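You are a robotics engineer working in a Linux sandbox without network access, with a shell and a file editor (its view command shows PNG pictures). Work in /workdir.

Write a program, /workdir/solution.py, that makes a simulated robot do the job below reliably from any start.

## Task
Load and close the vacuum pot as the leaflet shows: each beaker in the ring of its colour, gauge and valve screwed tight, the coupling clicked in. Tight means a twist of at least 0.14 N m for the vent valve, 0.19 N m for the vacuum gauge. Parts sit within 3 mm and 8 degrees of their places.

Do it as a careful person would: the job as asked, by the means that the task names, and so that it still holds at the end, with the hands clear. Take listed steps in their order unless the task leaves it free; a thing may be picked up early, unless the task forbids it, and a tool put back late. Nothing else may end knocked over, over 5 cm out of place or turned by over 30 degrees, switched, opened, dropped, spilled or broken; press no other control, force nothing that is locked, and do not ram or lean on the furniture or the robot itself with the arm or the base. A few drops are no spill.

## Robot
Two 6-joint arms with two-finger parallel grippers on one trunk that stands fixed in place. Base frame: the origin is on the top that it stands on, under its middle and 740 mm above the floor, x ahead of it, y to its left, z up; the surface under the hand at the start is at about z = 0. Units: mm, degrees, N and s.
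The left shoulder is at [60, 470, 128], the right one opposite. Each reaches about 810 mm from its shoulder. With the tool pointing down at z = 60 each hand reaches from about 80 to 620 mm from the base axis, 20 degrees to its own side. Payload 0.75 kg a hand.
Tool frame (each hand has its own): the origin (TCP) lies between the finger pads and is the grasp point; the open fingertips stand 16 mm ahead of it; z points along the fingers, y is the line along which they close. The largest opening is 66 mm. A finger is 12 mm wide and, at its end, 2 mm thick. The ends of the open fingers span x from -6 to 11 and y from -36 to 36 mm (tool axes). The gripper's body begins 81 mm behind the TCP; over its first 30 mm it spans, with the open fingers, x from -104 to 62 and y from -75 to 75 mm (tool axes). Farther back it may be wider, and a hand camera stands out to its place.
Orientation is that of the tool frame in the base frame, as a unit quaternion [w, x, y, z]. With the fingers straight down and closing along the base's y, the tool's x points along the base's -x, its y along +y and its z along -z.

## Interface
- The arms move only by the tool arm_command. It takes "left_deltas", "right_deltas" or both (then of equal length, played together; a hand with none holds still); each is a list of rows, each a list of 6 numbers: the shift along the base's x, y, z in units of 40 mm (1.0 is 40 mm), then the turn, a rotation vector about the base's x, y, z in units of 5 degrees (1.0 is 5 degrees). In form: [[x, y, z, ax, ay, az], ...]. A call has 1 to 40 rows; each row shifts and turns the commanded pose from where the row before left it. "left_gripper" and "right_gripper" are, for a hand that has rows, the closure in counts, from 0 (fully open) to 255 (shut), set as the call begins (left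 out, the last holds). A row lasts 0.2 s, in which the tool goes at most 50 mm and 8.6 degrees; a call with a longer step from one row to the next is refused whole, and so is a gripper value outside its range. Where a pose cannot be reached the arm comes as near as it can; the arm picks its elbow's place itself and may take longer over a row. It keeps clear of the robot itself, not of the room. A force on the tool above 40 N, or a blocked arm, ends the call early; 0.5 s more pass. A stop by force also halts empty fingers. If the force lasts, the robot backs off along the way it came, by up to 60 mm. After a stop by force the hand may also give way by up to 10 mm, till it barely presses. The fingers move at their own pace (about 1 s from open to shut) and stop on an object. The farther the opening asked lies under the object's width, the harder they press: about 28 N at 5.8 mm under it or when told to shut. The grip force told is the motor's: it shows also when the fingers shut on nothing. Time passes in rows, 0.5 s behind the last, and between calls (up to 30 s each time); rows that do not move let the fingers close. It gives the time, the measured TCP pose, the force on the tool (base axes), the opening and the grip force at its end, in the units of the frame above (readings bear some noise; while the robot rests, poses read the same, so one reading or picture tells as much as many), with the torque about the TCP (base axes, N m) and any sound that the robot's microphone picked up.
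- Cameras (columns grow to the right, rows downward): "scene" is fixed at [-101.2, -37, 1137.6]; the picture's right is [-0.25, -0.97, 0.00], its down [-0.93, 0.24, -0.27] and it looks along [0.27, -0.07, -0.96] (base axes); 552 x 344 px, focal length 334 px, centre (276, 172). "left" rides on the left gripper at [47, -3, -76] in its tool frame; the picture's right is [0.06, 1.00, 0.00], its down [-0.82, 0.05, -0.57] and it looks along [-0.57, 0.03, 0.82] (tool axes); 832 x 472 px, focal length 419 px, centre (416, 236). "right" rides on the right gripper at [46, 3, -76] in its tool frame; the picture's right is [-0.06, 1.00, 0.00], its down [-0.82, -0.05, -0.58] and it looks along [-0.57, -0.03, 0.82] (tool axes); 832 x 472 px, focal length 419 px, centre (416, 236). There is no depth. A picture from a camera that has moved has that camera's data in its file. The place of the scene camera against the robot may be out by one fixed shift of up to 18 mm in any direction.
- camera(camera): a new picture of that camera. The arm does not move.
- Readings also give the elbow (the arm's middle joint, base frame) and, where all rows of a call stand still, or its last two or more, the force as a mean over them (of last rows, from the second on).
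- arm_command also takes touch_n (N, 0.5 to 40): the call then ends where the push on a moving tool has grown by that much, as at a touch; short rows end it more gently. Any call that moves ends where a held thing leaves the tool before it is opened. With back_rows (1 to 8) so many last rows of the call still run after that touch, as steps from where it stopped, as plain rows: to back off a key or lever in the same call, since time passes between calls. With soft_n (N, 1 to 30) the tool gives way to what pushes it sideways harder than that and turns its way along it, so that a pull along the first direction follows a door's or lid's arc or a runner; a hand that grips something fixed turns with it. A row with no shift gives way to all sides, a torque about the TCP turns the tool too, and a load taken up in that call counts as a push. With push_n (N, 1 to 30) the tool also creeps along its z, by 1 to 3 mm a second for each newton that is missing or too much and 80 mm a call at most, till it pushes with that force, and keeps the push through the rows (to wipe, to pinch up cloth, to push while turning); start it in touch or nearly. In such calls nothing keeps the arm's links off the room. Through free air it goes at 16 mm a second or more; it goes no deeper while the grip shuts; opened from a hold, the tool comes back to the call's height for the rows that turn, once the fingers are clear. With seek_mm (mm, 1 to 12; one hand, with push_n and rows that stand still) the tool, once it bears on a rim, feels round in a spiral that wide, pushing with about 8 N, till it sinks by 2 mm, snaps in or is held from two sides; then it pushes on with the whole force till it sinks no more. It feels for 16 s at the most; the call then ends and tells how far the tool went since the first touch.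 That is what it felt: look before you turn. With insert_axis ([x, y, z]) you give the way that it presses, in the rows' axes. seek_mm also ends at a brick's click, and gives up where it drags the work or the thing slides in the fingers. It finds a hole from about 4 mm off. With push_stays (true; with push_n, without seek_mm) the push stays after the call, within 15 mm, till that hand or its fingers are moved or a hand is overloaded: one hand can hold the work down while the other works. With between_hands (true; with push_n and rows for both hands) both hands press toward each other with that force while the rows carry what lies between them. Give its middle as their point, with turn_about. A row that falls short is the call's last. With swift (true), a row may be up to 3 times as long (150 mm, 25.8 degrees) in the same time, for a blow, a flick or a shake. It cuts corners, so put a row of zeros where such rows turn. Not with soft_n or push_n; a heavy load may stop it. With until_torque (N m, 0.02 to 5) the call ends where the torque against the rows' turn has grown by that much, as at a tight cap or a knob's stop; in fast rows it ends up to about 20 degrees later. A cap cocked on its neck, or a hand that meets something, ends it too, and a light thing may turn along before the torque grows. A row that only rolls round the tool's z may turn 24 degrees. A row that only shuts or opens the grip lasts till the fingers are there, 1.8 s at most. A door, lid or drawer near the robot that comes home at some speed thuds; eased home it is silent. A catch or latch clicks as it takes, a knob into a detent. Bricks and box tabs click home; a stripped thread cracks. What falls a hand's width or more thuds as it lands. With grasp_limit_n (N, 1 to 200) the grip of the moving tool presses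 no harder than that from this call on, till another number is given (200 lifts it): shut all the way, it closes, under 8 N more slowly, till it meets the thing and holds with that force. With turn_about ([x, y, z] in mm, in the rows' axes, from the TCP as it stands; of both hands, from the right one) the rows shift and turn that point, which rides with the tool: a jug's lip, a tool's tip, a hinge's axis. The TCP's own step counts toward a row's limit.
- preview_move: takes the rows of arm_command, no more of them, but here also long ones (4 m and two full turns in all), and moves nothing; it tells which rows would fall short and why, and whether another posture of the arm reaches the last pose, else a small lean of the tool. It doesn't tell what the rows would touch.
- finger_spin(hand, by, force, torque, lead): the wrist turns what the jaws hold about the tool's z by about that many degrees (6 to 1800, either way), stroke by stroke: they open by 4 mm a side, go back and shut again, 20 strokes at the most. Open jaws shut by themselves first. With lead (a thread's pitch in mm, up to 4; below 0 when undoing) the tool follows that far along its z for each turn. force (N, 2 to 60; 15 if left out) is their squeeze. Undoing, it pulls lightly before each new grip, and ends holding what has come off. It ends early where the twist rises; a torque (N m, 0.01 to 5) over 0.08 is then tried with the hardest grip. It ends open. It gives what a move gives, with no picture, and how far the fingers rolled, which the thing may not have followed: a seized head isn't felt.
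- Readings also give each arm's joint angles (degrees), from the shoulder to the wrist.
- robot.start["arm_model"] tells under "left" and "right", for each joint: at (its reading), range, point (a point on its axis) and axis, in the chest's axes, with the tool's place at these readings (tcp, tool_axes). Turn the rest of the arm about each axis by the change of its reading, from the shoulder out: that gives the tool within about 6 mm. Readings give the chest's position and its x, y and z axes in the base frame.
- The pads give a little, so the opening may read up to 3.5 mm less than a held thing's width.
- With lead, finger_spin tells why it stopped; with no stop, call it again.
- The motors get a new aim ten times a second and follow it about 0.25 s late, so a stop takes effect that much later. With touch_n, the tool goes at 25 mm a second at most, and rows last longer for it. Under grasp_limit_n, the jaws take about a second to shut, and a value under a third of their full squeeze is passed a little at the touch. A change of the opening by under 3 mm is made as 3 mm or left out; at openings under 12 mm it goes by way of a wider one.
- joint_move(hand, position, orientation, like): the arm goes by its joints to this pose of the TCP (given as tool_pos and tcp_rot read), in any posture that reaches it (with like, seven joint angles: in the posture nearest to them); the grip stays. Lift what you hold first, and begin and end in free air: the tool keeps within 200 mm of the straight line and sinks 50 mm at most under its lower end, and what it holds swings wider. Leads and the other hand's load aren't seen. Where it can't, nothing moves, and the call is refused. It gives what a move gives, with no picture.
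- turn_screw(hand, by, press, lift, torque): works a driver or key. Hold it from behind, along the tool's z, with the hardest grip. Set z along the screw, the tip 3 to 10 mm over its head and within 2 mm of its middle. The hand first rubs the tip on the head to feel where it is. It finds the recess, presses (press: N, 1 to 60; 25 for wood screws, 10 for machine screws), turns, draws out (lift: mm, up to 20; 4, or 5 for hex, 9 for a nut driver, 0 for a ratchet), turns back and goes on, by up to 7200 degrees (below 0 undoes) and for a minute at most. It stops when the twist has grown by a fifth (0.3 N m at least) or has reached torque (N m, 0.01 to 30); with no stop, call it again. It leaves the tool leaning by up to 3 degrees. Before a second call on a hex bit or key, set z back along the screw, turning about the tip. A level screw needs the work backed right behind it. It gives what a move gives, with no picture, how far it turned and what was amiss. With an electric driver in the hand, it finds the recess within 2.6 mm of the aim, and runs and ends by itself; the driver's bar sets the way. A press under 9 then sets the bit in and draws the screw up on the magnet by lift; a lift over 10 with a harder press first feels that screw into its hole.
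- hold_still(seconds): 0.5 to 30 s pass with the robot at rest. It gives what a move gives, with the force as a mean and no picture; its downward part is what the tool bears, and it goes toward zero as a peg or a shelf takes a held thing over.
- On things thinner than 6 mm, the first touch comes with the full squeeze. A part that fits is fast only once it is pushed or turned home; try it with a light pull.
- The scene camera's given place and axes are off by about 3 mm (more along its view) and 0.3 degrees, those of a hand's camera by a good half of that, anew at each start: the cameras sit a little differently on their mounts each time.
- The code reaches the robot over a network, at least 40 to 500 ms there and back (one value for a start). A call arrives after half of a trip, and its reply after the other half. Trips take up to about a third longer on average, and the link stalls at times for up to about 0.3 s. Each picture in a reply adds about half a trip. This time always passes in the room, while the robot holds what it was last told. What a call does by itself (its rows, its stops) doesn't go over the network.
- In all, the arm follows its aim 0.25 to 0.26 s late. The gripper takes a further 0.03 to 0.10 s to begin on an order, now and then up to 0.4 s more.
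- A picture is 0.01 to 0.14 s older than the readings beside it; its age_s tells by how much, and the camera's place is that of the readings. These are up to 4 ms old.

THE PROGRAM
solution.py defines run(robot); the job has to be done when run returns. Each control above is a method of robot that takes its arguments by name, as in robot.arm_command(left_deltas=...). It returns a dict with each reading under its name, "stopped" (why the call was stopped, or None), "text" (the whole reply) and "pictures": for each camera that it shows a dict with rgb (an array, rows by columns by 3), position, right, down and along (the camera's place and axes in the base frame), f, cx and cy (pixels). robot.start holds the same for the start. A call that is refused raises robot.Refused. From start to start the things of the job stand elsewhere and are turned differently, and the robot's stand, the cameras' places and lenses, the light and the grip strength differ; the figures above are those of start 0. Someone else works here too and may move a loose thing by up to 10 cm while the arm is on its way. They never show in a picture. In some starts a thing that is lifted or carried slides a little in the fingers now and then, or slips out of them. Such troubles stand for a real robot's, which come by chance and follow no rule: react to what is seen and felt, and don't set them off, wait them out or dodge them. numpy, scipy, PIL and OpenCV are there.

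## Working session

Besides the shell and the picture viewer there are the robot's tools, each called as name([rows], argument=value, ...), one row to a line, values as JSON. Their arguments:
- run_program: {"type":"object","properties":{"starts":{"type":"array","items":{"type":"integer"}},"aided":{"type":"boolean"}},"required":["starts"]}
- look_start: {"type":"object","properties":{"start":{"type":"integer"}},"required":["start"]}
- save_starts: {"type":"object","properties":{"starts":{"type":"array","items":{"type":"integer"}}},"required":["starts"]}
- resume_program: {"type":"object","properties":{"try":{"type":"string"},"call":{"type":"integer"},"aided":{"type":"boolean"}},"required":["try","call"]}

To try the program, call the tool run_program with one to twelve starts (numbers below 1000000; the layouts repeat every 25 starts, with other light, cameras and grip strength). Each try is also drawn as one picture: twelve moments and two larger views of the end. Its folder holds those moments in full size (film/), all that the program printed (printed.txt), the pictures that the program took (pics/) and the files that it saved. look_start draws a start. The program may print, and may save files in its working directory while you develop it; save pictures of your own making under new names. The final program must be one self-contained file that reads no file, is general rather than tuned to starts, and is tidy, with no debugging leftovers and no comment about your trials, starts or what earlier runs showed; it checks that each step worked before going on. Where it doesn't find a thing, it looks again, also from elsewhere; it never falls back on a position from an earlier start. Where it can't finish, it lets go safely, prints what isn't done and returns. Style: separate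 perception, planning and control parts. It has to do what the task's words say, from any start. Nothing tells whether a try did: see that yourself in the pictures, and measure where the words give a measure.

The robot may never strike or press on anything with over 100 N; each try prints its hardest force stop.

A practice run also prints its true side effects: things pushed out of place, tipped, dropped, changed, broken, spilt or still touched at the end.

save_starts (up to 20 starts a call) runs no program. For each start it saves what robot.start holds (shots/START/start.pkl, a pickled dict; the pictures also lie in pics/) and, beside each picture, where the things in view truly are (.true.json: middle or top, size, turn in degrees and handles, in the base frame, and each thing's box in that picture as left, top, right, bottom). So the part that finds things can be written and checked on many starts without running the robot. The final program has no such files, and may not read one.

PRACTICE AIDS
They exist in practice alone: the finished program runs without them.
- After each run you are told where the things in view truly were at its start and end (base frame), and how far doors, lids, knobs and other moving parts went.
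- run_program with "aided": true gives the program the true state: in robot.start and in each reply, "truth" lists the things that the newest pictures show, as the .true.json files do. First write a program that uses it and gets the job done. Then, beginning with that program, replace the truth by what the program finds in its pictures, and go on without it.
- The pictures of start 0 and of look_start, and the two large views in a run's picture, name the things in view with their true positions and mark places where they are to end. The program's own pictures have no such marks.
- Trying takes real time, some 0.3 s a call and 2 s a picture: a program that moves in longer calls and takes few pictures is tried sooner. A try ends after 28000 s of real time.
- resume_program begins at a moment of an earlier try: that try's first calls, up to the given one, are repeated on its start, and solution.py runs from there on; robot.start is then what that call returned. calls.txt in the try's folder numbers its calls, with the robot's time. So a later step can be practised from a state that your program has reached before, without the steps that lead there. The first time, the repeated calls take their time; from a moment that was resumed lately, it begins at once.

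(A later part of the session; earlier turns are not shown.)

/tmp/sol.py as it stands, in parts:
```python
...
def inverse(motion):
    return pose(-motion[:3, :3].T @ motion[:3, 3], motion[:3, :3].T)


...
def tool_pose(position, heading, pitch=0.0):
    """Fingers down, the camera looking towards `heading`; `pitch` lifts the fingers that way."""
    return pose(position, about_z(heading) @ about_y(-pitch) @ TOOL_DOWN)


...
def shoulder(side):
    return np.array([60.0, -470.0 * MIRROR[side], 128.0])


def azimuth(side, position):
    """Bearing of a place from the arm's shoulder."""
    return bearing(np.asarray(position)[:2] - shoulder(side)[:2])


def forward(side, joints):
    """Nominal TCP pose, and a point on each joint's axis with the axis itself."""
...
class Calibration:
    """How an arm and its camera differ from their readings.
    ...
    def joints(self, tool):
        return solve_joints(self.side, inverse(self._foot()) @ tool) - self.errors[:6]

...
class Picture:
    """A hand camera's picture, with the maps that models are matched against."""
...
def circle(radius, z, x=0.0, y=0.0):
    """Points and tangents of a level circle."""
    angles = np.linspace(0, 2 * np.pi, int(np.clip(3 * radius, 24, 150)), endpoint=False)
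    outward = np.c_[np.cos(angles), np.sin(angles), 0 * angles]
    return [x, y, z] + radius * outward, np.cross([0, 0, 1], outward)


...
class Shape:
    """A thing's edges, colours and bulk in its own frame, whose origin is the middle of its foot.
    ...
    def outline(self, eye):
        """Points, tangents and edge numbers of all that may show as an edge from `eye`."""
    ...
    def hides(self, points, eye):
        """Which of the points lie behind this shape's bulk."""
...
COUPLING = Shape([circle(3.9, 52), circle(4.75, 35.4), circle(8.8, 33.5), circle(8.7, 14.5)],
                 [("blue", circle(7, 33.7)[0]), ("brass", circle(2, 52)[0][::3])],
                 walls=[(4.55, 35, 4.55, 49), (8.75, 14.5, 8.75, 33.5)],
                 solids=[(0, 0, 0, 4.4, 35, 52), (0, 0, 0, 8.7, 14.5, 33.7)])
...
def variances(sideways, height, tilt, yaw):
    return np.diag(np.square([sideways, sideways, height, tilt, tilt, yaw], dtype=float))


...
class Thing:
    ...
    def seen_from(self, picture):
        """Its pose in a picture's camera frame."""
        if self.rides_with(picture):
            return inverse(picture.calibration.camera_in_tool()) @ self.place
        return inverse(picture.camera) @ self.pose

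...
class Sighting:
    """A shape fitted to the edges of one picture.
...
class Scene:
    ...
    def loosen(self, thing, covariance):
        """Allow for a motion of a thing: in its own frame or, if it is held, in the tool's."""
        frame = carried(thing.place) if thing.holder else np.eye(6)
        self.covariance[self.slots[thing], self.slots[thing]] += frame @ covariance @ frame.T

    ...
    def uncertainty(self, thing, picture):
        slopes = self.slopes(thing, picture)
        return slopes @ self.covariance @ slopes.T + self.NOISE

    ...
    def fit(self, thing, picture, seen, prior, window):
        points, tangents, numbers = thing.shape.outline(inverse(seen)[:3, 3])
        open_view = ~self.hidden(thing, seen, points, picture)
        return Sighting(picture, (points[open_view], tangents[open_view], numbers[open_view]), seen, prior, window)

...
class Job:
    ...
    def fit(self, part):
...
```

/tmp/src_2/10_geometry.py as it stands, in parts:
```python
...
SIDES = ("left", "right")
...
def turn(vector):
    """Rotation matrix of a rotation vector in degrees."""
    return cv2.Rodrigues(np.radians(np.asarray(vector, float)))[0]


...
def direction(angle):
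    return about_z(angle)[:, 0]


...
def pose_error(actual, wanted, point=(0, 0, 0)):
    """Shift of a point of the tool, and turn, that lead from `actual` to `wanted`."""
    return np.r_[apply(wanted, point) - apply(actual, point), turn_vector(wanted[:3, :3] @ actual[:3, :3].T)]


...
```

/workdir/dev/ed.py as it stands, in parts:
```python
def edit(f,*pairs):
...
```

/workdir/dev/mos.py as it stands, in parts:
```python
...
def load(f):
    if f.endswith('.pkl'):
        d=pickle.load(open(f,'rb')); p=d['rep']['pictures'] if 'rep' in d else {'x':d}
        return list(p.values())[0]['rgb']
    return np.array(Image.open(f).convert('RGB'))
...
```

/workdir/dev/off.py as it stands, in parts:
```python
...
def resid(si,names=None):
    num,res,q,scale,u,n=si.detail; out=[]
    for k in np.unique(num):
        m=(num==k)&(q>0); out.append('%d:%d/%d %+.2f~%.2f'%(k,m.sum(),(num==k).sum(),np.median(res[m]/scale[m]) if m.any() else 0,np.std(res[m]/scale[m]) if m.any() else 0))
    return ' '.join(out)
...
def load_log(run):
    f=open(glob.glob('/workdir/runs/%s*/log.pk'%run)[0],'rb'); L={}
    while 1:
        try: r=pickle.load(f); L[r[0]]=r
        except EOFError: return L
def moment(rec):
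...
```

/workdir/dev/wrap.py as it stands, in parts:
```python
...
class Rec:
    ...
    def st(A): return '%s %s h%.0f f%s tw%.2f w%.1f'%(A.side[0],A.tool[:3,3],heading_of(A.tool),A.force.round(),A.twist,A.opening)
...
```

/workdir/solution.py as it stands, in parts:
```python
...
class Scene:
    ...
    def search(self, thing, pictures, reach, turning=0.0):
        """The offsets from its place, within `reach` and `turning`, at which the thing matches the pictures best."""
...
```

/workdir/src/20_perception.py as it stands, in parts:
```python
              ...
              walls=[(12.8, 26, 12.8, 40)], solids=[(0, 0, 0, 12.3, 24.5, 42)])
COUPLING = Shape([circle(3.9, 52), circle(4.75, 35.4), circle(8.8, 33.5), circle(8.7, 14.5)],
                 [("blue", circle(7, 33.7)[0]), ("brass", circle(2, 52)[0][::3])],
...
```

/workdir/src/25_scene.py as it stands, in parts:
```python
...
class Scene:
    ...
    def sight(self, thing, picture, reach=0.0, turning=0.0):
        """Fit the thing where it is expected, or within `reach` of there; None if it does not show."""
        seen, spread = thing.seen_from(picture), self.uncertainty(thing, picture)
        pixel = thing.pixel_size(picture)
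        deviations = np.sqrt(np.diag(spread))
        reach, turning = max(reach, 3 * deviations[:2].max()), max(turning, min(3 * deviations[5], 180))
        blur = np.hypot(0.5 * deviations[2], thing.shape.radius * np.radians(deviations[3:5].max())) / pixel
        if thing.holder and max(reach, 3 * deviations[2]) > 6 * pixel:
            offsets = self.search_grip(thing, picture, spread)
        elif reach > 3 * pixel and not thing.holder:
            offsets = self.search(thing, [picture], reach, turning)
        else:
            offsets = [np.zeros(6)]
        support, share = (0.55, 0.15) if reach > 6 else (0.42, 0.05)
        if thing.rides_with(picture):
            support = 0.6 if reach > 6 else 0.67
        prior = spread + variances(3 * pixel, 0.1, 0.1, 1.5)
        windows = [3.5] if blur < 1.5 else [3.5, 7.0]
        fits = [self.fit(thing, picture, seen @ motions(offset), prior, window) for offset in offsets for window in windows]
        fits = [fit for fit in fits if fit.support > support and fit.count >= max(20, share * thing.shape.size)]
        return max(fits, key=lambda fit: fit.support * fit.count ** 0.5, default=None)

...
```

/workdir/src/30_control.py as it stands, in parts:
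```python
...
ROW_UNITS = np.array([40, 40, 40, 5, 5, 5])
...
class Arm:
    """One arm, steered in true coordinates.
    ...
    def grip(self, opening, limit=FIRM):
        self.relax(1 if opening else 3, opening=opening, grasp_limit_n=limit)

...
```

View /workdir/pics/v.png

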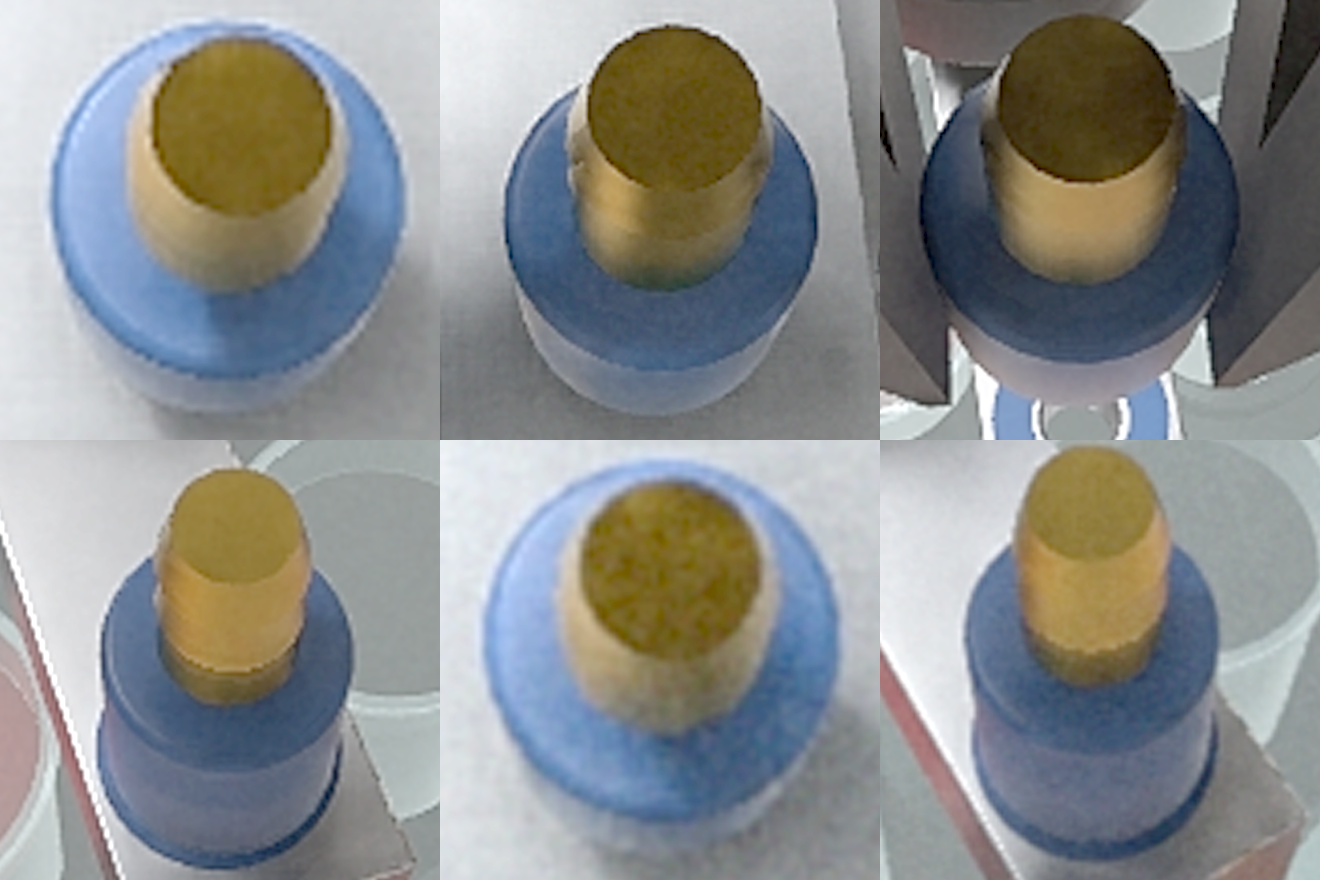

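```bash
cd /workdir; export OMP_NUM_THREADS=1 OPENBLAS_NUM_THREADS=1; cat > /tmp/e7.py <<'E'
exec(open('/workdir/dev/off.py').read())
import re
cases=[]
for run in ('048_start119','048_start120','048_start124','047_start118','044_start121','044_start120','044_start119'):
    tr=open(glob.glob('/workdir/runs/%s*/trace.txt'%run)[0]).read()
    ns=[(int(m[2]),m[1]) for m in re.finditer(r'obs hose coupling (H?) r #(\d+) sup',tr)]
    if run=='048_start119': ns=[x for x in ns if x[0]<=1665]
    if not ns: continue
    L=load_log(run)
    held=[n for n,h in ns if h][:2]; free=[n for n,h in ns if not h]; free=free[:3]+free[-1:]
    for n in held+free:
        S,T,p=moment(L[n]); t=T['coupling']
        if not t.holder: S.loosen(t,variances(.3,0,0,0))
        U=S.uncertainty(t,p); f=S.fit(t,p,t.seen_from(p),U+variances(.5,.1,.1,1.5),7.0 if t.holder else 3.5)
        cases.append((run,n,bool(t.holder),p,f.seen,U)); p._maps={}
    del L
pickle.dump([(a,b,c,dict(rgb=p.rgb,f=p.focal,cx=p.centre[0]+.5,cy=p.centre[1]+.5,position=[0,0,0],right=[1,0,0],down=[0,1,0],along=[0,0,1]),p.clear.astype(np.uint8),s,U) for a,b,c,p,s,U in cases],open('/tmp/coup.pkl','wb')); print([(a[-3:],b,c) for a,b,c,*_ in cases])
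E
python /tmp/e7.py
cat > /tmp/e8.py <<'E'
exec(open('/workdir/dev/off.py').read())
C=[]
for a,b,c,sh,cl,s,U in pickle.load(open('/tmp/coup.pkl','rb')):
    p=Picture(sh,Calibration('right'),66); p.clear=cl.astype(np.float32); C.append((a,b,c,p,s,U))
def run(shape,show=False):
    out=[]
    for a,b,c,p,s,U in C:
        eye=inverse(s)[:3,3]; pts,tg,nm=shape.outline(eye); ok=~shape.hides(pts,eye)
        f=Sighting(p,(pts[ok],tg[ok],nm[ok]),s,U+variances(.5,.1,.1,1.5),3.5); out.append((c,f.support,f.count))
        if show: print(a[-3:],b,c,'%.2f'%f.support,resid(f))
    o=np.array(out); h=o[:,0]>0; return o[h,1].mean(),o[h,1].min(),o[h,2].mean(),o[~h,1].mean(),o[~h,2].mean()
def model(r1,z1,r2,z2,r3,z3,rw,r4,z4,r0):
    return Shape([circle(r0,52),circle(r1,z1),circle(r2,z2),circle(r3,z3)],walls=[(r4,z4,r0,52),(rw,14.5,rw,33.5)],solids=[(0,0,0,3.9,34,52),(0,0,0,4.6,35,47),(0,0,0,8.7,14.5,33.7)])
if __name__=='__main__':
    print(np.round(run(COUPLING,True),2))
    x=np.array([4.75,35.4,8.8,33.5,8.7,14.5,8.75,4.9,46,3.9]); st=np.array([.15,.5,.1,.4,.1,.6,.1,.15,1,.05])
    def sc(x): r=run(model(*x)); return r[0]+r[3]
    best=sc(x); print(best)
    for it in range(3):
        for i in range(len(x)):
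            for sg in (1,-1):
                while 1:
                    y=x.copy(); y[i]+=sg*st[i]; v=sc(y)
                    if v>best+.002: best,x=v,y
                    else: break
        print(best,x); st*=.7
    print(np.round(run(model(*x),True),2))
E
python /tmp/e8.py
```

```text
Traceback (most recent call last):
  File "/tmp/e7.py", line 5, in <module>
    tr=open(glob.glob('/workdir/runs/%s*/trace.txt'%run)[0]).read()
            ~~~~~~~~~~~~~~~~~~~~~~~~~~~~~~~~~~~~~~~~~~~~^^^
IndexError: list index out of range
Traceback (most recent call last):
  File "/tmp/e8.py", line 3, in <module>
    for a,b,c,sh,cl,s,U in pickle.load(open('/tmp/coup.pkl','rb')):
                                       ~~~~^^^^^^^^^^^^^^^^^^^^^^
FileNotFoundError: [Errno 2] No such file or directory: '/tmp/coup.pkl'
```

```bash
cd /workdir; export OMP_NUM_THREADS=1 OPENBLAS_NUM_THREADS=1; grep -c "obs hose coupling H" runs/04*/trace.txt; sed -i "s/for run in (.*):/for run in [os.path.basename(os.path.dirname(f)) for f in sorted(glob.glob('runs\/04[4-8]*\/trace.txt'))]:/" /tmp/e7.py; python /tmp/e7.py; python /tmp/e8.py
```

```text
runs/040_start113/trace.txt:12
runs/041_start113/trace.txt:20
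runs/042_start113/trace.txt:0
runs/043_start114/trace.txt:0
runs/043_start115/trace.txt:0
runs/043_start116/trace.txt:0
runs/043_start117/trace.txt:4
runs/044_start118/trace.txt:4
runs/044_start119/trace.txt:0
runs/044_start120/trace.txt:0
runs/044_start121/trace.txt:15
runs/048_start119/trace.txt:112
runs/048_start120/trace.txt:5
runs/048_start122/trace.txt:0
runs/048_start123/trace.txt:0
runs/048_start124/trace.txt:4
runs/048_start125/trace.txt:0
[('118', 1277, True), ('118', 1280, True), ('118', 1258, False), ('118', 1262, False), ('118', 1269, False), ('118', 1327, False), ('121', 827, True), ('121', 830, True), ('121', 811, False), ('121', 815, False), ('121', 819, False), ('121', 961, False), ('119', 1665, True), ('119', 1648, False), ('119', 1652, False), ('119', 1657, False), ('119', 1657, False), ('120', 1013, True), ('120', 1016, True), ('120', 997, False), ('120', 1001, False), ('120', 1006, False), ('120', 1067, False), ('124', 1441, True), ('124', 1444, True), ('124', 1425, False), ('124', 1429, False), ('124', 1434, False), ('124', 1494, False), ('125', 974, False), ('125', 981, False), ('125', 992, False), ('125', 1099, False)]
118 1277 True 0.71 0:21/24 -0.04~0.03 1:10/14 -0.21~0.05 2:6/6 -0.06~0.04 3:5/7 +0.02~0.15 4:1/4 +0.34~0.00 5:5/7 -0.23~0.25
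118 1280 True 0.86 0:23/24 -0.00~0.02 1:10/13 -0.18~0.04 2:6/6 +0.01~0.05 3:7/7 -0.08~0.07 5:6/7 -0.22~0.25
118 1258 False 0.87 0:23/24 +0.01~0.07 1:13/14 -0.09~0.35 2:26/26 -0.19~0.12 3:11/11 +0.24~0.45 4:7/7 -0.41~0.49 5:7/7 +0.27~0.46 6:9/9 +0.11~0.06 7:9/9 +0.06~0.07
118 1262 False 0.87 0:24/24 -0.05~0.07 1:13/14 -0.10~0.12 2:23/23 -0.14~0.19 3:10/12 -0.09~0.21 4:7/7 -0.40~0.03 5:7/7 +0.26~0.02 6:9/9 +0.20~0.30 7:9/9 +0.03~0.09
118 1269 False 0.86 0:24/24 -0.02~0.04 1:15/15 -0.13~0.12 2:20/20 -0.07~0.06 3:12/12 -0.11~0.17 4:6/7 -0.12~0.11 5:6/7 -0.06~0.12 6:9/9 -0.05~0.19 7:9/9 -0.01~0.08
118 1327 False 0.77 0:22/24 -0.00~0.09 1:13/15 -0.07~0.09 2:19/21 -0.01~0.07 3:14/14 -0.35~0.31 4:7/7 -0.27~0.12 5:7/7 +0.27~0.08 6:9/9 -0.33~0.31 7:9/9 -0.04~0.19
121 827 True 0.68 0:22/24 -0.01~0.06 1:13/14 -0.08~0.25 2:8/8 -0.08~0.04 3:5/6 +0.07~0.14 4:7/7 -0.23~0.22 5:4/7 -0.17~0.12
121 830 True 0.72 0:23/24 -0.00~0.07 1:12/14 -0.07~0.19 2:8/8 -0.06~0.04 3:6/7 -0.07~0.05 4:7/7 -0.23~0.29 5:4/7 -0.17~0.09
121 811 False 0.92 0:24/24 -0.08~0.09 1:15/15 -0.17~0.19 2:26/26 -0.19~0.12 3:12/12 +0.35~0.37 4:7/7 -0.47~0.03 5:7/7 +0.35~0.02 6:9/9 -0.09~0.05 7:9/9 +0.11~0.05
121 815 False 0.82 0:23/24 -0.04~0.06 1:12/15 -0.16~0.13 2:26/26 -0.18~0.08 3:10/12 -0.19~0.33 4:7/7 -0.48~0.34 5:7/7 +0.33~0.03 6:9/9 +0.15~0.12 7:9/9 +0.05~0.08
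121 819 False 0.73 0:23/24 -0.05~0.04 1:14/15 -0.17~0.23 2:20/20 -0.05~0.04 3:11/12 -0.10~0.12 4:6/7 -0.29~0.22 5:6/7 +0.10~0.21 6:9/9 +0.03~0.20 7:9/9 +0.09~0.14
121 961 False 0.83 0:23/24 +0.01~0.08 1:14/15 -0.15~0.12 2:20/21 -0.05~0.14 3:11/13 +0.05~0.23 4:7/7 -0.26~0.05 5:6/7 +0.22~0.16 6:9/9 -0.15~0.23 7:9/9 +0.10~0.33
119 1665 True 0.68 0:21/24 -0.03~0.04 1:13/14 -0.12~0.20 2:7/7 -0.04~0.04 3:5/7 +0.01~0.08 4:5/6 +0.31~0.27 5:4/7 +0.22~0.13
119 1648 False 0.92 0:23/24 -0.00~0.09 1:15/15 -0.22~0.22 2:26/26 -0.16~0.10 3:11/11 +0.20~0.38 4:7/7 -0.49~0.05 5:7/7 +0.40~0.02 6:9/9 -0.01~0.12 7:9/9 +0.18~0.06
119 1652 False 0.86 0:24/24 -0.03~0.04 1:12/13 -0.17~0.16 2:26/26 -0.12~0.09 3:9/10 +0.15~0.34 4:7/7 -0.53~0.04 5:7/7 +0.42~0.03 6:9/9 +0.19~0.05 7:9/9 +0.03~0.06
119 1657 False 0.77 0:23/24 -0.02~0.04 1:13/14 -0.16~0.10 2:20/21 -0.03~0.03 3:10/11 -0.09~0.08 4:7/7 -0.28~0.28 5:5/7 +0.36~0.25 6:8/9 -0.09~0.18 7:9/9 +0.06~0.16
119 1657 False 0.77 0:23/24 -0.02~0.04 1:13/14 -0.16~0.10 2:20/21 -0.03~0.03 3:10/11 -0.09~0.08 4:7/7 -0.28~0.28 5:5/7 +0.36~0.25 6:8/9 -0.09~0.18 7:9/9 +0.06~0.16
120 1013 True 0.63 0:23/24 -0.05~0.04 1:12/15 -0.08~0.18 2:6/8 -0.00~0.17 3:3/7 +0.22~0.12 4:7/7 -0.04~0.26 5:5/7 -0.19~0.25
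120 1016 True 0.75 0:21/24 -0.02~0.03 1:14/15 -0.09~0.16 2:8/8 -0.00~0.04 3:7/7 +0.01~0.09 4:6/7 +0.18~0.26 5:7/7 +0.21~0.22
120 997 False 0.74 0:23/24 +0.00~0.07 1:13/15 -0.12~0.37 2:26/26 -0.22~0.20 3:12/12 +0.41~0.39 4:7/7 +0.61~0.59 5:5/7 -0.70~0.44 6:9/9 -0.08~0.07 7:9/9 +0.17~0.05
120 1001 False 0.80 0:24/24 -0.03~0.03 1:13/14 -0.17~0.19 2:25/26 -0.15~0.17 3:7/11 -0.01~0.39 4:7/7 -0.54~0.04 5:7/7 +0.36~0.05 6:9/9 +0.14~0.10 7:9/9 +0.04~0.09
120 1006 False 0.73 0:22/24 -0.05~0.06 1:13/14 +0.05~0.19 2:21/21 -0.09~0.05 3:11/11 -0.16~0.19 4:6/7 -0.10~0.15 5:3/7 -0.18~0.01 6:9/9 -0.14~0.20 7:8/9 +0.06~0.16
120 1067 False 0.81 0:23/24 -0.03~0.08 1:12/15 -0.11~0.17 2:20/21 -0.08~0.13 3:13/13 +0.05~0.21 4:7/7 -0.35~0.12 5:6/7 +0.16~0.09 6:7/9 -0.11~0.19 7:9/9 +0.12~0.27
124 1441 True 0.81 0:21/22 -0.04~0.04 1:11/11 -0.14~0.19 2:7/7 -0.05~0.03 3:3/7 +0.10~0.15 5:7/7 +0.33~0.23
124 1444 True 0.80 0:22/22 -0.03~0.03 1:9/11 -0.17~0.09 2:7/7 -0.01~0.02 3:6/7 -0.00~0.04 5:7/7 +0.31~0.32
124 1425 False 0.84 0:24/24 -0.02~0.12 1:13/14 -0.17~0.16 2:26/26 -0.21~0.13 3:12/12 +0.31~0.45 4:7/7 -0.46~0.51 5:7/7 +0.39~0.01 6:9/9 -0.14~0.07 7:9/9 +0.21~0.08
124 1429 False 0.83 0:24/24 -0.04~0.05 1:13/15 -0.10~0.25 2:26/26 -0.19~0.18 3:8/12 -0.13~0.35 4:7/7 -0.48~0.34 5:7/7 +0.32~0.01 6:9/9 +0.04~0.11 7:9/9 +0.03~0.08
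124 1434 False 0.85 0:24/24 -0.07~0.04 1:13/14 -0.16~0.14 2:20/20 -0.10~0.04 3:12/12 -0.06~0.14 4:7/7 -0.24~0.09 5:5/7 +0.14~0.17 6:9/9 +0.04~0.21 7:9/9 +0.16~0.13
124 1494 False 0.84 0:22/24 -0.03~0.05 1:14/15 -0.14~0.12 2:20/21 -0.03~0.08 3:11/13 -0.03~0.19 4:7/7 -0.24~0.13 5:7/7 +0.08~0.11 6:8/9 -0.05~0.11 7:9/9 +0.08~0.23
125 974 False 0.85 0:24/24 -0.02~0.10 1:14/14 -0.17~0.30 2:26/26 -0.18~0.12 3:10/11 +0.26~0.41 4:7/7 +0.43~0.52 5:7/7 +0.33~0.49 6:9/9 +0.14~0.08 7:9/9 +0.04~0.04
125 981 False 0.88 0:24/24 -0.01~0.04 1:14/14 -0.22~0.18 2:26/26 -0.16~0.08 3:9/11 -0.17~0.38 4:7/7 -0.53~0.04 5:7/7 +0.42~0.04 6:9/9 +0.08~0.11 7:9/9 +0.07~0.09
125 992 False 0.89 0:24/24 +0.02~0.07 1:14/14 -0.22~0.24 2:26/26 -0.13~0.12 3:10/11 +0.37~0.20 4:7/7 -0.63~0.62 5:7/7 +0.38~0.03 6:9/9 +0.14~0.06 7:9/9 +0.07~0.05
125 1099 False 0.86 0:24/24 +0.01~0.04 1:13/14 -0.22~0.11 2:26/26 -0.11~0.09 3:7/11 +0.02~0.34 4:7/7 -0.51~0.03 5:7/7 +0.42~0.03 6:9/9 +0.23~0.04 7:9/9 +0.05~0.09
[  0.74   0.63  62.33   0.83 105.79]
1.671650195802595
1.7240167976839278 [ 4.75 35.9   8.8  33.5   8.8  14.5   8.85  4.6  47.    3.95]
1.7358446119817017 [ 4.86 35.9   8.87 33.5   8.8  14.92  8.92  4.6  47.    3.95]
1.745806924017314 [ 4.86 35.66  8.87 33.3   8.8  15.21  8.92  4.6  47.    3.95]
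118 1277 True 0.75 0:21/24 +0.00~0.03 1:10/12 -0.19~0.10 2:7/8 -0.01~0.02 3:4/7 +0.04~0.12 4:2/6 +0.03~0.03 5:6/6 -0.10~0.05
118 1280 True 0.90 0:23/24 +0.05~0.02 1:10/12 -0.15~0.07 2:8/8 +0.03~0.06 3:7/7 -0.10~0.08 4:5/6 +0.09~0.09 5:6/6 -0.09~0.06
118 1258 False 0.91 0:22/24 +0.06~0.07 1:12/14 -0.05~0.25 2:26/26 -0.12~0.12 3:13/13 +0.02~0.47 4:6/6 +0.07~0.01 5:6/6 -0.05~0.03 6:9/9 +0.30~0.07 7:9/9 -0.09~0.05
118 1262 False 0.90 0:24/24 +0.01~0.07 1:13/14 -0.07~0.10 2:26/26 -0.11~0.16 3:10/12 -0.08~0.20 4:6/6 +0.10~0.03 5:6/6 +0.01~0.04 6:9/9 -0.26~0.24 7:9/9 -0.06~0.07
118 1269 False 0.89 0:24/24 +0.02~0.04 1:14/14 -0.12~0.13 2:20/22 -0.02~0.07 3:12/12 -0.14~0.18 4:6/6 +0.10~0.11 5:6/6 -0.16~0.11 6:9/9 -0.05~0.17 7:9/9 -0.14~0.09
118 1327 False 0.83 0:22/24 +0.06~0.09 1:14/15 -0.11~0.11 2:19/21 +0.03~0.06 3:14/14 -0.25~0.31 4:6/6 -0.20~0.07 5:6/6 +0.15~0.09 6:9/9 -0.09~0.29 7:9/9 -0.13~0.20
121 827 True 0.83 0:22/24 +0.01~0.05 1:11/14 -0.08~0.20 2:8/9 -0.05~0.06 3:5/6 -0.02~0.11 4:6/6 +0.07~0.02 5:6/6 -0.08~0.05
121 830 True 0.88 0:22/24 +0.04~0.05 1:13/14 -0.03~0.18 2:8/9 +0.01~0.04 3:6/6 -0.06~0.04 4:6/6 +0.04~0.11 5:6/6 -0.05~0.02
121 811 False 0.92 0:24/24 -0.03~0.09 1:14/14 -0.16~0.19 2:26/26 -0.12~0.12 3:12/12 +0.35~0.36 4:6/6 +0.00~0.01 5:6/6 +0.03~0.00 6:9/9 +0.05~0.05 7:9/9 +0.01~0.06
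121 815 False 0.91 0:23/24 +0.01~0.06 1:12/13 -0.12~0.11 2:26/26 -0.14~0.09 3:10/12 -0.17~0.31 4:6/6 +0.04~0.01 5:6/6 -0.03~0.03 6:9/9 +0.25~0.21 7:9/9 -0.07~0.08
121 819 False 0.85 0:23/24 -0.01~0.04 1:11/13 -0.14~0.19 2:20/22 -0.01~0.04 3:11/12 -0.12~0.13 4:6/6 +0.11~0.05 5:6/6 -0.12~0.07 6:9/9 -0.05~0.16 7:9/9 -0.04~0.14
121 961 False 0.85 0:23/24 +0.04~0.09 1:14/15 -0.13~0.11 2:20/21 -0.00~0.14 3:13/14 -0.08~0.21 4:6/6 -0.08~0.06 5:6/6 +0.15~0.10 6:9/9 -0.03~0.23 7:9/9 -0.03~0.37
119 1665 True 0.81 0:21/24 +0.01~0.04 1:11/12 -0.09~0.15 2:8/8 -0.02~0.10 3:6/7 -0.07~0.11 4:3/6 +0.03~0.02 5:5/6 -0.07~0.02
119 1648 False 0.92 0:23/24 +0.05~0.08 1:14/14 -0.15~0.19 2:26/26 -0.08~0.09 3:12/12 -0.15~0.39 4:6/6 +0.08~0.02 5:6/6 -0.02~0.00 6:9/9 +0.16~0.11 7:9/9 +0.03~0.05
119 1652 False 0.92 0:24/24 +0.02~0.04 1:12/13 -0.13~0.14 2:26/26 -0.06~0.10 3:10/10 +0.10~0.40 4:6/6 +0.05~0.03 5:6/6 -0.02~0.01 6:9/9 +0.33~0.05 7:9/9 -0.09~0.05
119 1657 False 0.89 0:23/24 +0.01~0.04 1:14/14 -0.11~0.09 2:21/22 -0.00~0.04 3:10/12 -0.13~0.04 4:6/6 +0.07~0.01 5:6/6 -0.12~0.06 6:9/9 -0.07~0.13 7:9/9 -0.07~0.17
119 1657 False 0.89 0:23/24 +0.01~0.04 1:14/14 -0.11~0.09 2:21/22 -0.00~0.04 3:10/12 -0.13~0.04 4:6/6 +0.07~0.01 5:6/6 -0.12~0.06 6:9/9 -0.07~0.13 7:9/9 -0.07~0.17
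120 1013 True 0.81 0:23/24 +0.01~0.04 1:10/13 -0.11~0.19 2:7/8 -0.04~0.17 3:5/7 +0.15~0.18 4:6/6 +0.01~0.09 5:6/6 -0.11~0.06
120 1016 True 0.86 0:22/24 +0.02~0.08 1:12/13 -0.09~0.16 2:9/9 +0.03~0.06 3:7/7 -0.08~0.06 4:4/6 -0.24~0.04 5:6/6 -0.06~0.09
120 997 False 0.89 0:23/24 +0.06~0.08 1:12/14 -0.15~0.29 2:26/26 -0.19~0.15 3:12/12 +0.42~0.37 4:6/6 +0.07~0.03 5:6/6 -0.07~0.03 6:9/9 +0.12~0.06 7:9/9 +0.01~0.05
120 1001 False 0.90 0:24/24 +0.02~0.04 1:14/14 -0.12~0.18 2:25/26 -0.14~0.12 3:7/11 -0.10~0.32 4:6/6 +0.05~0.02 5:6/6 +0.01~0.02 6:9/9 +0.30~0.10 7:9/9 -0.08~0.08
120 1006 False 0.84 0:22/24 +0.00~0.06 1:13/14 -0.05~0.16 2:21/22 -0.06~0.05 3:11/12 -0.18~0.04 4:6/6 +0.12~0.03 5:6/6 -0.10~0.08 6:9/9 -0.06~0.15 7:9/9 -0.09~0.16
120 1067 False 0.79 0:23/24 +0.00~0.07 1:12/15 -0.16~0.18 2:20/21 -0.03~0.15 3:14/14 -0.12~0.22 4:6/6 -0.28~0.28 5:6/6 +0.20~0.09 6:7/9 +0.04~0.18 7:9/9 -0.02~0.29
124 1441 True 0.90 0:21/21 -0.01~0.04 1:9/11 -0.16~0.09 2:8/8 -0.02~0.03 3:5/6 -0.04~0.17 5:6/6 -0.08~0.05
124 1444 True 0.94 0:21/21 +0.01~0.03 1:9/10 -0.13~0.09 2:7/7 +0.06~0.04 3:6/6 -0.06~0.05 5:6/6 -0.06~0.08
124 1425 False 0.91 0:24/24 +0.01~0.11 1:13/14 -0.12~0.17 2:26/26 -0.17~0.13 3:12/12 +0.31~0.44 4:6/6 +0.03~0.04 5:6/6 -0.07~0.03 6:9/9 +0.04~0.07 7:9/9 +0.05~0.08
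124 1429 False 0.90 0:24/24 -0.01~0.04 1:11/13 -0.07~0.11 2:26/26 -0.14~0.18 3:9/12 -0.08~0.32 4:6/6 +0.01~0.02 5:6/6 -0.03~0.06 6:9/9 +0.22~0.20 7:9/9 -0.11~0.09
124 1434 False 0.89 0:24/24 -0.03~0.03 1:13/14 -0.10~0.15 2:20/22 -0.05~0.05 3:12/12 -0.10~0.14 4:6/6 +0.03~0.05 5:6/6 -0.07~0.09 6:9/9 -0.12~0.16 7:9/9 +0.04~0.13
124 1494 False 0.89 0:23/24 +0.01~0.11 1:12/14 -0.14~0.06 2:20/21 -0.01~0.09 3:14/14 -0.11~0.15 4:6/6 -0.33~0.08 5:6/6 +0.08~0.10 6:8/9 +0.10~0.11 7:9/9 -0.06~0.23
125 974 False 0.92 0:24/24 +0.04~0.10 1:14/14 -0.06~0.27 2:26/26 -0.13~0.13 3:11/11 +0.15~0.40 4:6/6 +0.03~0.01 5:6/6 +0.01~0.01 6:9/9 +0.34~0.07 7:9/9 -0.05~0.04
125 981 False 0.92 0:24/24 +0.04~0.03 1:14/14 -0.16~0.15 2:26/26 -0.12~0.08 3:9/11 -0.18~0.38 4:6/6 +0.04~0.03 5:6/6 -0.04~0.02 6:9/9 +0.26~0.10 7:9/9 -0.04~0.10
125 992 False 0.96 0:24/24 +0.08~0.07 1:14/14 -0.18~0.24 2:26/26 -0.06~0.13 3:11/11 +0.39~0.25 4:6/6 +0.06~0.00 5:6/6 -0.09~0.02 6:9/9 +0.28~0.08 7:9/9 -0.09~0.05
125 1099 False 0.90 0:24/24 +0.05~0.03 1:13/13 -0.14~0.09 2:26/26 -0.07~0.10 3:8/12 -0.21~0.33 4:6/6 +0.08~0.03 5:6/6 -0.06~0.04 6:9/9 -0.24~0.28 7:9/9 -0.11~0.09
[  0.85   0.75  61.11   0.89 104.21]
```

```bash
cd /workdir; export OMP_NUM_THREADS=1 OPENBLAS_NUM_THREADS=1; cat > /tmp/ed1.py <<'E'
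exec(open('/workdir/dev/ed.py').read())
edit('src/20_perception.py',('COUPLING = Shape',''),'''COUPLING = Shape([circle(3.93, 52), circle(4.85, 35.7), circle(8.87, 33.4), circle(8.8, 14.9)],
                 [("blue", circle(7, 33.7)[0]), ("brass", circle(2, 52)[0][::3])],
                 walls=[(4.6, 47, 3.93, 52), (8.85, 14.5, 8.85, 33.5)],
                 solids=[(0, 0, 0, 3.9, 34, 52), (0, 0, 0, 4.6, 35, 47), (0, 0, 0, 8.7, 14.5, 33.7)])
''')
edit('src/25_scene.py','key=lambda fit: fit.support * fit.count ** 0.5, default=None','key=lambda fit: fit.support ** 4 * fit.count, default=None')
E
python /tmp/ed1.py; dev/tr.sh 048_start125 | awk '$1>=967 && $1<=1003' | cut -c1-420
```

```text
967 1296 obs vent valve r #967 sup .77 n91 s2 [195.5 41.2 102.1] tilt 1.6 T [-3 0 -.1] y0 t0 z102
967 1296 obs lid r #967 sup .74 n232 s15 [195 -19.2 68] tilt .0 T [-4 .2 0] y-1 t0 z68
967 1296 obs pot r #967 NONE [194.9 -15.6 -0] tilt .1 T [-3.9 -1.4 0] y-2 t0 z0
967 1296 PLACED vent valve [-.4 .4 0] .0 .0
967 1296 CHECKPOINT 967 fit hose coupling
967 1296 PICK hose coupling real 1301 
969 1299 grip [66] r [196.6 40.9 176.5] h-11 f[1 4 1] tw0.02 w65.8
970 1300 move r [195.7 39.2 196.9] h-11 f[-8 -24 -10] tw0.02 w65.8 e [-.9 -1.7 1.9]
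971 1305 move r [43.1 -338.4 195.1] h87 f[0 8 2] tw-.03 w65.8 e [0.2 .1 .1]
972 1306 move r [44.1 -340.8 143.6] h88 f[2 -1 7] tw0.04 w65.8 e [1.2 -2.3 0]
974 1307 obs hose coupling r #974 sup .87 n108 s14 [43.6 -343.5 11] tilt .0 T [-7.6 1.5 -0] y0 t0 z11
979 1311 move r [43.1 -338.7 89.4] h87 f[1 1 6] tw0.09 w65.8 e [0.6 -3.6 .9]
981 1312 obs hose coupling r #981 sup .90 n107 s4 [43.9 -343.7 11] tilt .0 T [-7.9 1.7 -0] y0 t0 z11
982 1314 grip [32] r [44.2 -340.6 89.8] h87 f[2 3 -1] tw-.03 w31.6
983 1315 settle r [43 -335.2 87.6] h88 f[2 -4 4] tw-.03 w31.6 e [0.2 0 -1 .1 .2 .2]
984 1316 SETBACK the right arm was stopped: out of reach
985 1317 RECOVER hose coupling real 1314 
987 1320 back_off [12] r [42.7 -332.8 75.3] h88 f[-0 5 -6] tw-.06 w31.6
987 1320 PICK hose coupling real 1316 
989 1322 grip [66] r [43.2 -333.3 75.5] h88 f[-1 -1 -1] tw0.00 w65.8
990 1324 move r [43.5 -339 143.9] h87 f[-1 1 -7] tw0.00 w65.8 e [0 .8 .4]
992 1326 obs hose coupling r #992 sup .89 n107 s1 [43.8 -343.7 11] tilt .0 T [-7.8 1.8 -0] y0 t0 z11
995 1328 move r [45.3 -338.3 89.2] h87 f[-1 -0 6] tw0.04 w65.8 e [2.2 -0 .7]
997 1329 obs hose coupling r #997 sup .87 n106 s3 [43.7 -343.7 11] tilt .0 T [-7.7 1.7 -0] y0 t0 z11
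998 1331 grip [32] r [46.5 -339.3 89.6] h87 f[-2 -4 -2] tw-.04 w31.6
999 1333 settle r [42.9 -338.5 89.4] h88 f[2 -4 1] tw0.05 w31.6 e [-.1 -.3 .9 -.5 .5 .7]
1000 1334 SETBACK the right arm was stopped: out of reach
1000 1334 SETBACK the right arm refused a move: it found no way there; nothing moved
1000 1334 RECOVER hose coupling real 1325 
1002 1336 back_off [12] r [42 -335.7 101.2] h88 f[0 9 2] tw0.00 w31.6
1002 1336 PICK hose coupling real 1327 
```

```bash
cd /workdir; export OMP_NUM_THREADS=1 OPENBLAS_NUM_THREADS=1; ls runs/021*; grep -n -i "itself\|short" runs/02[0-3]*/printed.txt | head -5 | cut -c1-400; tail -40 runs/021*/printed.txt | cut -c1-200; ls dev; cat > /tmp/e9.py <<'E'
exec(open('/workdir/dev/off.py').read())
for f in sorted(glob.glob('runs/04[348]*/state_*.pkl')):
    n=int(f.split('_')[-1][:-4]); tr=open(os.path.dirname(f)+'/trace.txt').read()
    if 'CHECKPOINT %d fit carrier'%n not in tr: continue
    st=pickle.load(open(f,'rb')); c=Calibration('right'); c.errors=st['cal']['right'][1]; p=st['things'][-1][0][:3,3]+[0,0,32.5]
    az=azimuth('right',p); tool=tool_pose(p,az-10,-15); nom=forward('right',c.joints(tool))[0]
    print(f[5:17],'d est %.1f nominal %.1f'%(np.hypot(*(p-shoulder('right'))[:2]),np.hypot(*(nom[:3,3]-shoulder('right'))[:2])),c.errors[:9])
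E
python /tmp/e9.py
```

```text
calls.txt
film
film.png
log.pkl
pics
printed.txt
solution.py
runs/022_start12/printed.txt:2:90 0 ["130: right hand would fall short: row 3 (row 3: the arm would meet the robot's body; short by 4.0 mm and 0.0 degree"]
runs/022_start12/printed.txt:3:90 10 ["110: right hand would fall short: row 3 (row 3: the arm would meet the robot's body; short by 65.0 mm and 0.0 degre"]
runs/022_start12/printed.txt:4:90 20 ["120: right hand would fall short: row 3 (row 3: the arm would meet the robot's body; short by 12.0 mm and 0.0 degre"]
runs/022_start12/printed.txt:5:90 30 ["120: right hand would fall short: row 3 (row 3: the arm would meet the robot's body; short by 60.0 mm and 0.0 degre"]
runs/022_start12/printed.txt:6:45 0 ["150: right hand would fall short: row 3 (row 3: the arm would meet the robot's body; short by 48.0 mm and 0.0 degre"]
r tight [176.1  41.7 140.5] e  q5 99.7 lag [-0.02  0.01  0.81 -0.11 -0.58  0.8 ] f [ 0.8  3.2 -4.8] 0.06 w 23.0 32.2 663.7 
r tight [176.4  41.6 140.6] e  q5 100.0 lag [-0.02  0.02  0.81 -0.01 -0.6   1.19] f [ 3.  10.5 -1. ] 0.2 w 23.0 32.1 664.7 
r tight [176.7  41.7 140.7] e  q5 100.7 lag [-0.03  0.06  0.75  0.06 -0.48  1.19] f [ 3.2 11.5 -2.1] 0.23 w 23.0 32.5 665.6 
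r tight [177.2  41.7 140.8] e  q5 101.5 lag [ 0.01  0.1   0.71  0.11 -0.41  1.12] f [ 3.  11.1 -0.8] 0.2 w 23.0 32.5 666.6 
  TRUE acrylic lid [181.0, -21.0, 90.0] -93.0 0 [68.0, 113.0]
  TRUE vent valve [184.0, 39.0, 124.0] 54.0 0 [103.0, 145.0]
r tight [177.5  41.8 140.7] e  q5 101.9 lag [ 0.01  0.11  0.68  0.21 -0.32  1.4 ] f [ 6.3 20.1  2.3] 0.2 w 23.0 31.9 668.0 
r tight [177.5  41.8 140.8] e  q5 102.7 lag [ 0.    0.13  0.65  0.21 -0.28  1.3 ] f [-0.5 -5.9 -9.7] 0.22 w 22.8 31.8 668.9 
r tight [177.6  41.9 141.1] e  q5 103.4 lag [ 0.03  0.13  0.71  0.18 -0.31  1.3 ] f [-0.1 -6.  -9.8] 0.2 w 22.8 31.8 669.9 
r tight [177.6  42.  141.3] e  q5 104.1 lag [-0.01  0.14  0.73  0.28 -0.31  1.32] f [-0.3 -0.5 -6.6] 0.24 w 22.8 31.9 670.8 
  TRUE acrylic lid [181.0, -21.0, 91.0] -94.0 0 [68.0, 113.0]
  TRUE vent valve [185.0, 39.0, 124.0] 52.0 0 [103.0, 145.0]
r tight [177.7  42.2 141.4] e  q5 104.8 lag [-0.01  0.13  0.76  0.28 -0.28  1.31] f [ 4.8 18.1  0.2] 0.27 w 22.8 32.0 672.1 
r tight [177.6  42.2 141.4] e  q5 105.5 lag [-0.02  0.15  0.73  0.28 -0.27  1.31] f [ 4.2 14.4 -1.3] 0.28 w 22.8 31.9 673.1 
r tight [177.6  42.5 141.6] e  q5 106.5 lag [-0.03  0.18  0.72  0.28 -0.16  1.03] f [ 4.  17.3  0.4] 0.1 w 22.4 31.0 674.1 
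r tight [177.5  42.4 141.5] e  q5 106.9 lag [-0.03  0.2   0.67  0.27 -0.15  1.3 ] f [ 4.9 17.1  0.3] 0.18 w 22.4 30.9 675.1 
  TRUE acrylic lid [181.0, -21.0, 91.0] -93.0 0 [68.0, 114.0]
  TRUE vent valve [184.0, 38.0, 124.0] 51.0 1 [103.0, 146.0]
r tight [177.   42.5 141.7] e  q5 108.2 lag [-0.06  0.25  0.63  0.21 -0.1   0.73] f [ 4.4 16.6 -0.1] 0.07 w 22.1 30.2 676.4 
r tight [176.7  42.6 141.8] e  q5 108.8 lag [-0.09  0.25  0.63  0.19 -0.09  0.81] f [ 0.7  5.1 -4.5] 0.07 w 21.9 28.7 677.4 
r tight [176.6  42.6 142. ] e  q5 109.3 lag [-0.08  0.28  0.62  0.12 -0.08  0.99] f [ 1.3  4.7 -5.5] 0.09 w 21.9 29.0 678.3 
r tight [176.4  42.7 142.5] e  q5 110.1 lag [-0.12  0.32  0.64  0.18 -0.09  0.9 ] f [ 1.4  7.1 -3.8] 0.14 w 21.8 28.7 679.3 
  TRUE acrylic lid [180.0, -22.0, 91.0] -93.0 1 [68.0, 114.0]
  TRUE vent valve [184.0, 38.0, 125.0] 51.0 1 [104.0, 146.0]
  TRUE acrylic lid [180.0, -22.0, 91.0] -93.0 1 [68.0, 114.0]
  TRUE vent valve [184.0, 38.0, 125.0] 51.0 1 [104.0, 146.0]
Traceback (most recent call last):
  File "solution.py", line 399, in run
    T=P_(35,-341,75,90); R.move(T); R.settle(T,(.8,3,1,5)); robot.camera(camera='right'); T=at_height(T,44); R.move(T,10); R.settle(T,(.5,1.5,.7,5)); show(R,T)
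                         ~~~~~~^^^
  File "solution.py", line 314, in move
    self._follow(path, free)
    ~~~~~~~~~~~~^^^^^^^^^^^^
  File "solution.py", line 299, in _follow
    raise Setback(f"the {self.side} arm did not get where it was sent")
<run_path>.Setback: the right arm did not get where it was sent
an1.py
an10.py
an11.py
an12.py
an13.py
an14.py
an15.py
an16.py
an2.py
an3.py
an4.py
an5.py
an6.py
an7.py
an8.py
an9.py
ba.py
base.py
bias.py
build.py
ctl.py
dims.pkl
dims.py
e1.py
e10.py
e11.py
e12.py
e13.py
e14.py
e15.py
e16.py
e17.py
e18.py
e19.py
e2.py
e20.py
e21.py
e3.py
e4.py
e5.py
e6.py
e7.py
e8.py
e9.py
ed.py
j.py
kin.py
lag.py
lg.py
mask_left.npy
mask_right.npy
mos.py
off.py
plot.py
poses12.pkl
pp.sh
sum.sh
sv.py
tools.py
tr.sh
vis.py
wrap.py
x1.py
x2.py
043_start117 d est 145.1 nominal 147.8 [-1.66  0.69  0.94  5.03  0.54 -1.87  2.65  6.79  2.36]
044_start118 d est 131.5 nominal 136.4 [ 0.9   0.37 -0.18 -2.49  1.36  1.65 -7.66 -2.46 -1.37]
044_start119 d est 128.7 nominal 140.6 [ 0.9   0.11  0.05 -3.66  2.06  0.57 -0.91 -3.47 -0.44]
044_start120 d est 131.4 nominal 125.7 [ 0.51 -0.36 -0.34 -0.21 -1.08  3.56  0.1  -0.67 -1.27]
044_start121 d est 137.1 nominal 132.9 [-0.43 -0.23 -0.49  0.52  1.22 -2.39  2.14  4.99 -1.47]
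048_start119 d est 136.4 nominal 140.2 [ 0.98  0.3  -0.12 -3.7   2.15  0.49  4.24  5.9  -1.12]
048_start120 d est 127.2 nominal 125.3 [ 0.56 -0.12 -0.45 -0.27 -1.12  3.56  1.48 -4.71 -0.8 ]
048_start122 d est 133.4 nominal 139.1 [-0.43 -0.04 -0.1   1.32  1.69  1.24 -1.48 -1.22 -0.91]
048_start123 d est 129.2 nominal 132.4 [-0.12  0.01 -0.13  0.46  0.13 -0.66  4.49 -2.83 -0.22]
048_start124 d est 133.1 nominal 133.0 [-0.13  0.34 -0.35  3.01  0.06  1.1   2.12 -1.5   0.15]
048_start125 d est 128.6 nominal 122.6 [ 1.62  0.19 -0.27 -2.49 -1.87  0.32  3.12 -0.37 -1.66]
```

```bash
cd /workdir; cut -c1-75 runs/022*/printed.txt | sed 's/right hand would fall short//' | head -40; cut -c1-160 runs/023*/printed.txt | head -30
```

```text
every row is in reach
90 0 ["130: : row 3 (row 3: the arm would meet t
90 10 ["110: : row 3 (row 3: the arm would meet 
90 20 ["120: : row 3 (row 3: the arm would meet 
90 30 ["120: : row 3 (row 3: the arm would meet 
45 0 ["150: : row 3 (row 3: the arm would meet t
45 10 ["150: : row 3 (row 3: the arm would meet 
45 20 ["140: : row 3 (row 3: the arm would meet 
45 30 ["140: : row 3 (row 3: the arm would meet 
0 0 ["150: : row 3 (row 3: the arm would meet th
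0 10 ["150: : row 3 (row 3: the arm would meet t
0 20 ["150: : row 3 (row 3: the arm would meet t
0 30 ["150: : row 3 (row 3: the arm would meet t
-45 0 ["150: : row 3 (row 3: the arm would meet 
-45 10 ["150: : row 3 (row 3: the arm would meet
-45 20 ["140: : row 3 (row 3: the arm would meet
-45 30 ["140: : row 3 (row 3: the arm would meet
135 0 ["150: : row 3 (row 3: the arm would meet 
135 10 ["150: : row 3 (row 3: the arm would meet
135 20 ["140: : row 3 (row 3: the arm would meet
135 30 ["140: : row 3 (row 3: the arm would meet
180 0 ["150: : row 3 (row 3: the arm would meet 
180 10 ["150: : row 3 (row 3: the arm would meet
180 20 ["150: : row 3 (row 3: the arm would meet
180 30 ["150: : row 3 (row 3: the arm would meet
open 66 z 42
  dh -165 [140, 136, 128, 128, 124, 124, 124]
  dh -20 [132, 128, 124, 120, 120, 124, 124]
  dh -10 [124, 120, 112, 112, 112, 116, 116]
  dh 0 [128, 124, 120, 116, 120, 120, 124]
  dh 10 [136, 132, 124, 124, 124, 128, 128]
  dh 20 [144, 140, 132, 128, 132, 132, 132]
  dh 165 [136, 124, 120, 112, 112, 112, 112]
open 66 z 60
  dh -165 [132, 128, 128, 124, 124, 124, 124]
  dh -20 [124, 124, 120, 120, 124, 124, 124]
  dh -10 [116, 112, 112, 116, 116, 116, 116]
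  dh 0 [120, 120, 116, 120, 120, 120, 124]
  dh 10 [128, 124, 124, 124, 124, 128, 128]
  dh 20 [136, 132, 128, 132, 132, 132, 132]
  dh 165 [128, 116, 116, 112, 112, 112, 112]
open 66 z 80
  dh -165 [124, 124, 124, 124, 124, 124, 124]
  dh -20 [120, 120, 120, 120, 120, 124, 124]
  dh -10 [112, 112, 112, 116, 116, 116, 116]
  dh 0 [116, 116, 116, 120, 120, 120, 124]
  dh 10 [124, 124, 124, 124, 124, 128, 128]
  dh 20 [132, 132, 128, 132, 132, 132, 132]
  dh 165 [116, 112, 112, 112, 112, 112, 112]
open 30 z 42
  dh -165 [140, 136, 132, 128, 124, 124, 124]
  dh -20 [136, 132, 124, 124, 124, 124, 128]
  dh -10 [132, 128, 120, 120, 120, 124, 124]
  dh 0 [132, 128, 124, 120, 120, 124, 128]
  dh 10 [136, 132, 128, 124, 124, 128, 128]
```

```bash
cd /workdir; sed -n 983,986p runs/048_start125/calls.txt | cut -c1-300; sed -n 30,45p runs/023*/printed.txt; cat src/10_geometry.py src/20_perception.py src/30_control.py > solution.py; cat >> solution.py <<'E'

import re
def run(robot):
    robot.start['pictures']={s:dict(position=[0,0,0],right=[1,0,0],down=[0,1,0],along=[0,0,1]) for s in SIDES}
    A=Arm(robot,'right'); f=open('scan.txt','w')
    def limit(x,z,h,p,l):
        T=tool_pose([x,-325,z],h,p); T[:3,:3]=turn(direction(h)*l)@T[:3,:3]
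        rows=[(pose_error(A.command,T)/ROW_UNITS).tolist()]+[[0,-1/40,0,0,0,0]]*39
        t=robot.preview_move(right_deltas=rows)['text']
        m=re.search(r'fall short: rows? (\d+)',t)
        if not hasattr(A,'said') and m: A.said=print(t[:600])
        return 325+int(m[1])-2 if m else 999
    for o in (32,66):
        A.grip(o)
        for z in (44,70):
            for p in (-15,-25,-40):
                print(o,'z',z,'p',p,'h',[limit(38,z,h,p,0) for h in (80,85,90,95,100)],'lean',[limit(38,z,90,p,l) for l in (-10,-5,5,10)],'x',[limit(x,z,90,p,0) for x in (25,50)],'rev',[limit(38,z,h,-p,0) for h in (-100,-95,-90,-85)],flush=True)
E
python -c "import ast;ast.parse(open('solution.py').read())"
```

```text
983 1314.8 s arm_command
984 1316.4 s arm_command
985 1317.4 s joint_move
986 1318.5 s arm_command
  dh 10 [136, 132, 128, 124, 124, 128, 128]
  dh 20 [144, 140, 132, 128, 128, 128, 132]
  dh 165 [136, 128, 124, 120, 116, 116, 120]
open 30 z 60
  dh -165 [132, 128, 128, 124, 124, 124, 124]
  dh -20 [128, 124, 120, 124, 124, 124, 128]
  dh -10 [124, 120, 120, 120, 120, 124, 124]
  dh 0 [124, 124, 120, 124, 124, 124, 128]
  dh 10 [128, 128, 124, 124, 124, 128, 128]
  dh 20 [136, 132, 128, 128, 128, 128, 132]
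  dh 165 [128, 124, 120, 116, 116, 116, 120]
open 30 z 80
  dh -165 [124, 124, 124, 124, 120, 124, 124]
  dh -20 [124, 124, 124, 124, 124, 124, 128]
  dh -10 [120, 120, 120, 120, 120, 124, 124]
  dh 0 [120, 120, 120, 120, 124, 124, 128]
```

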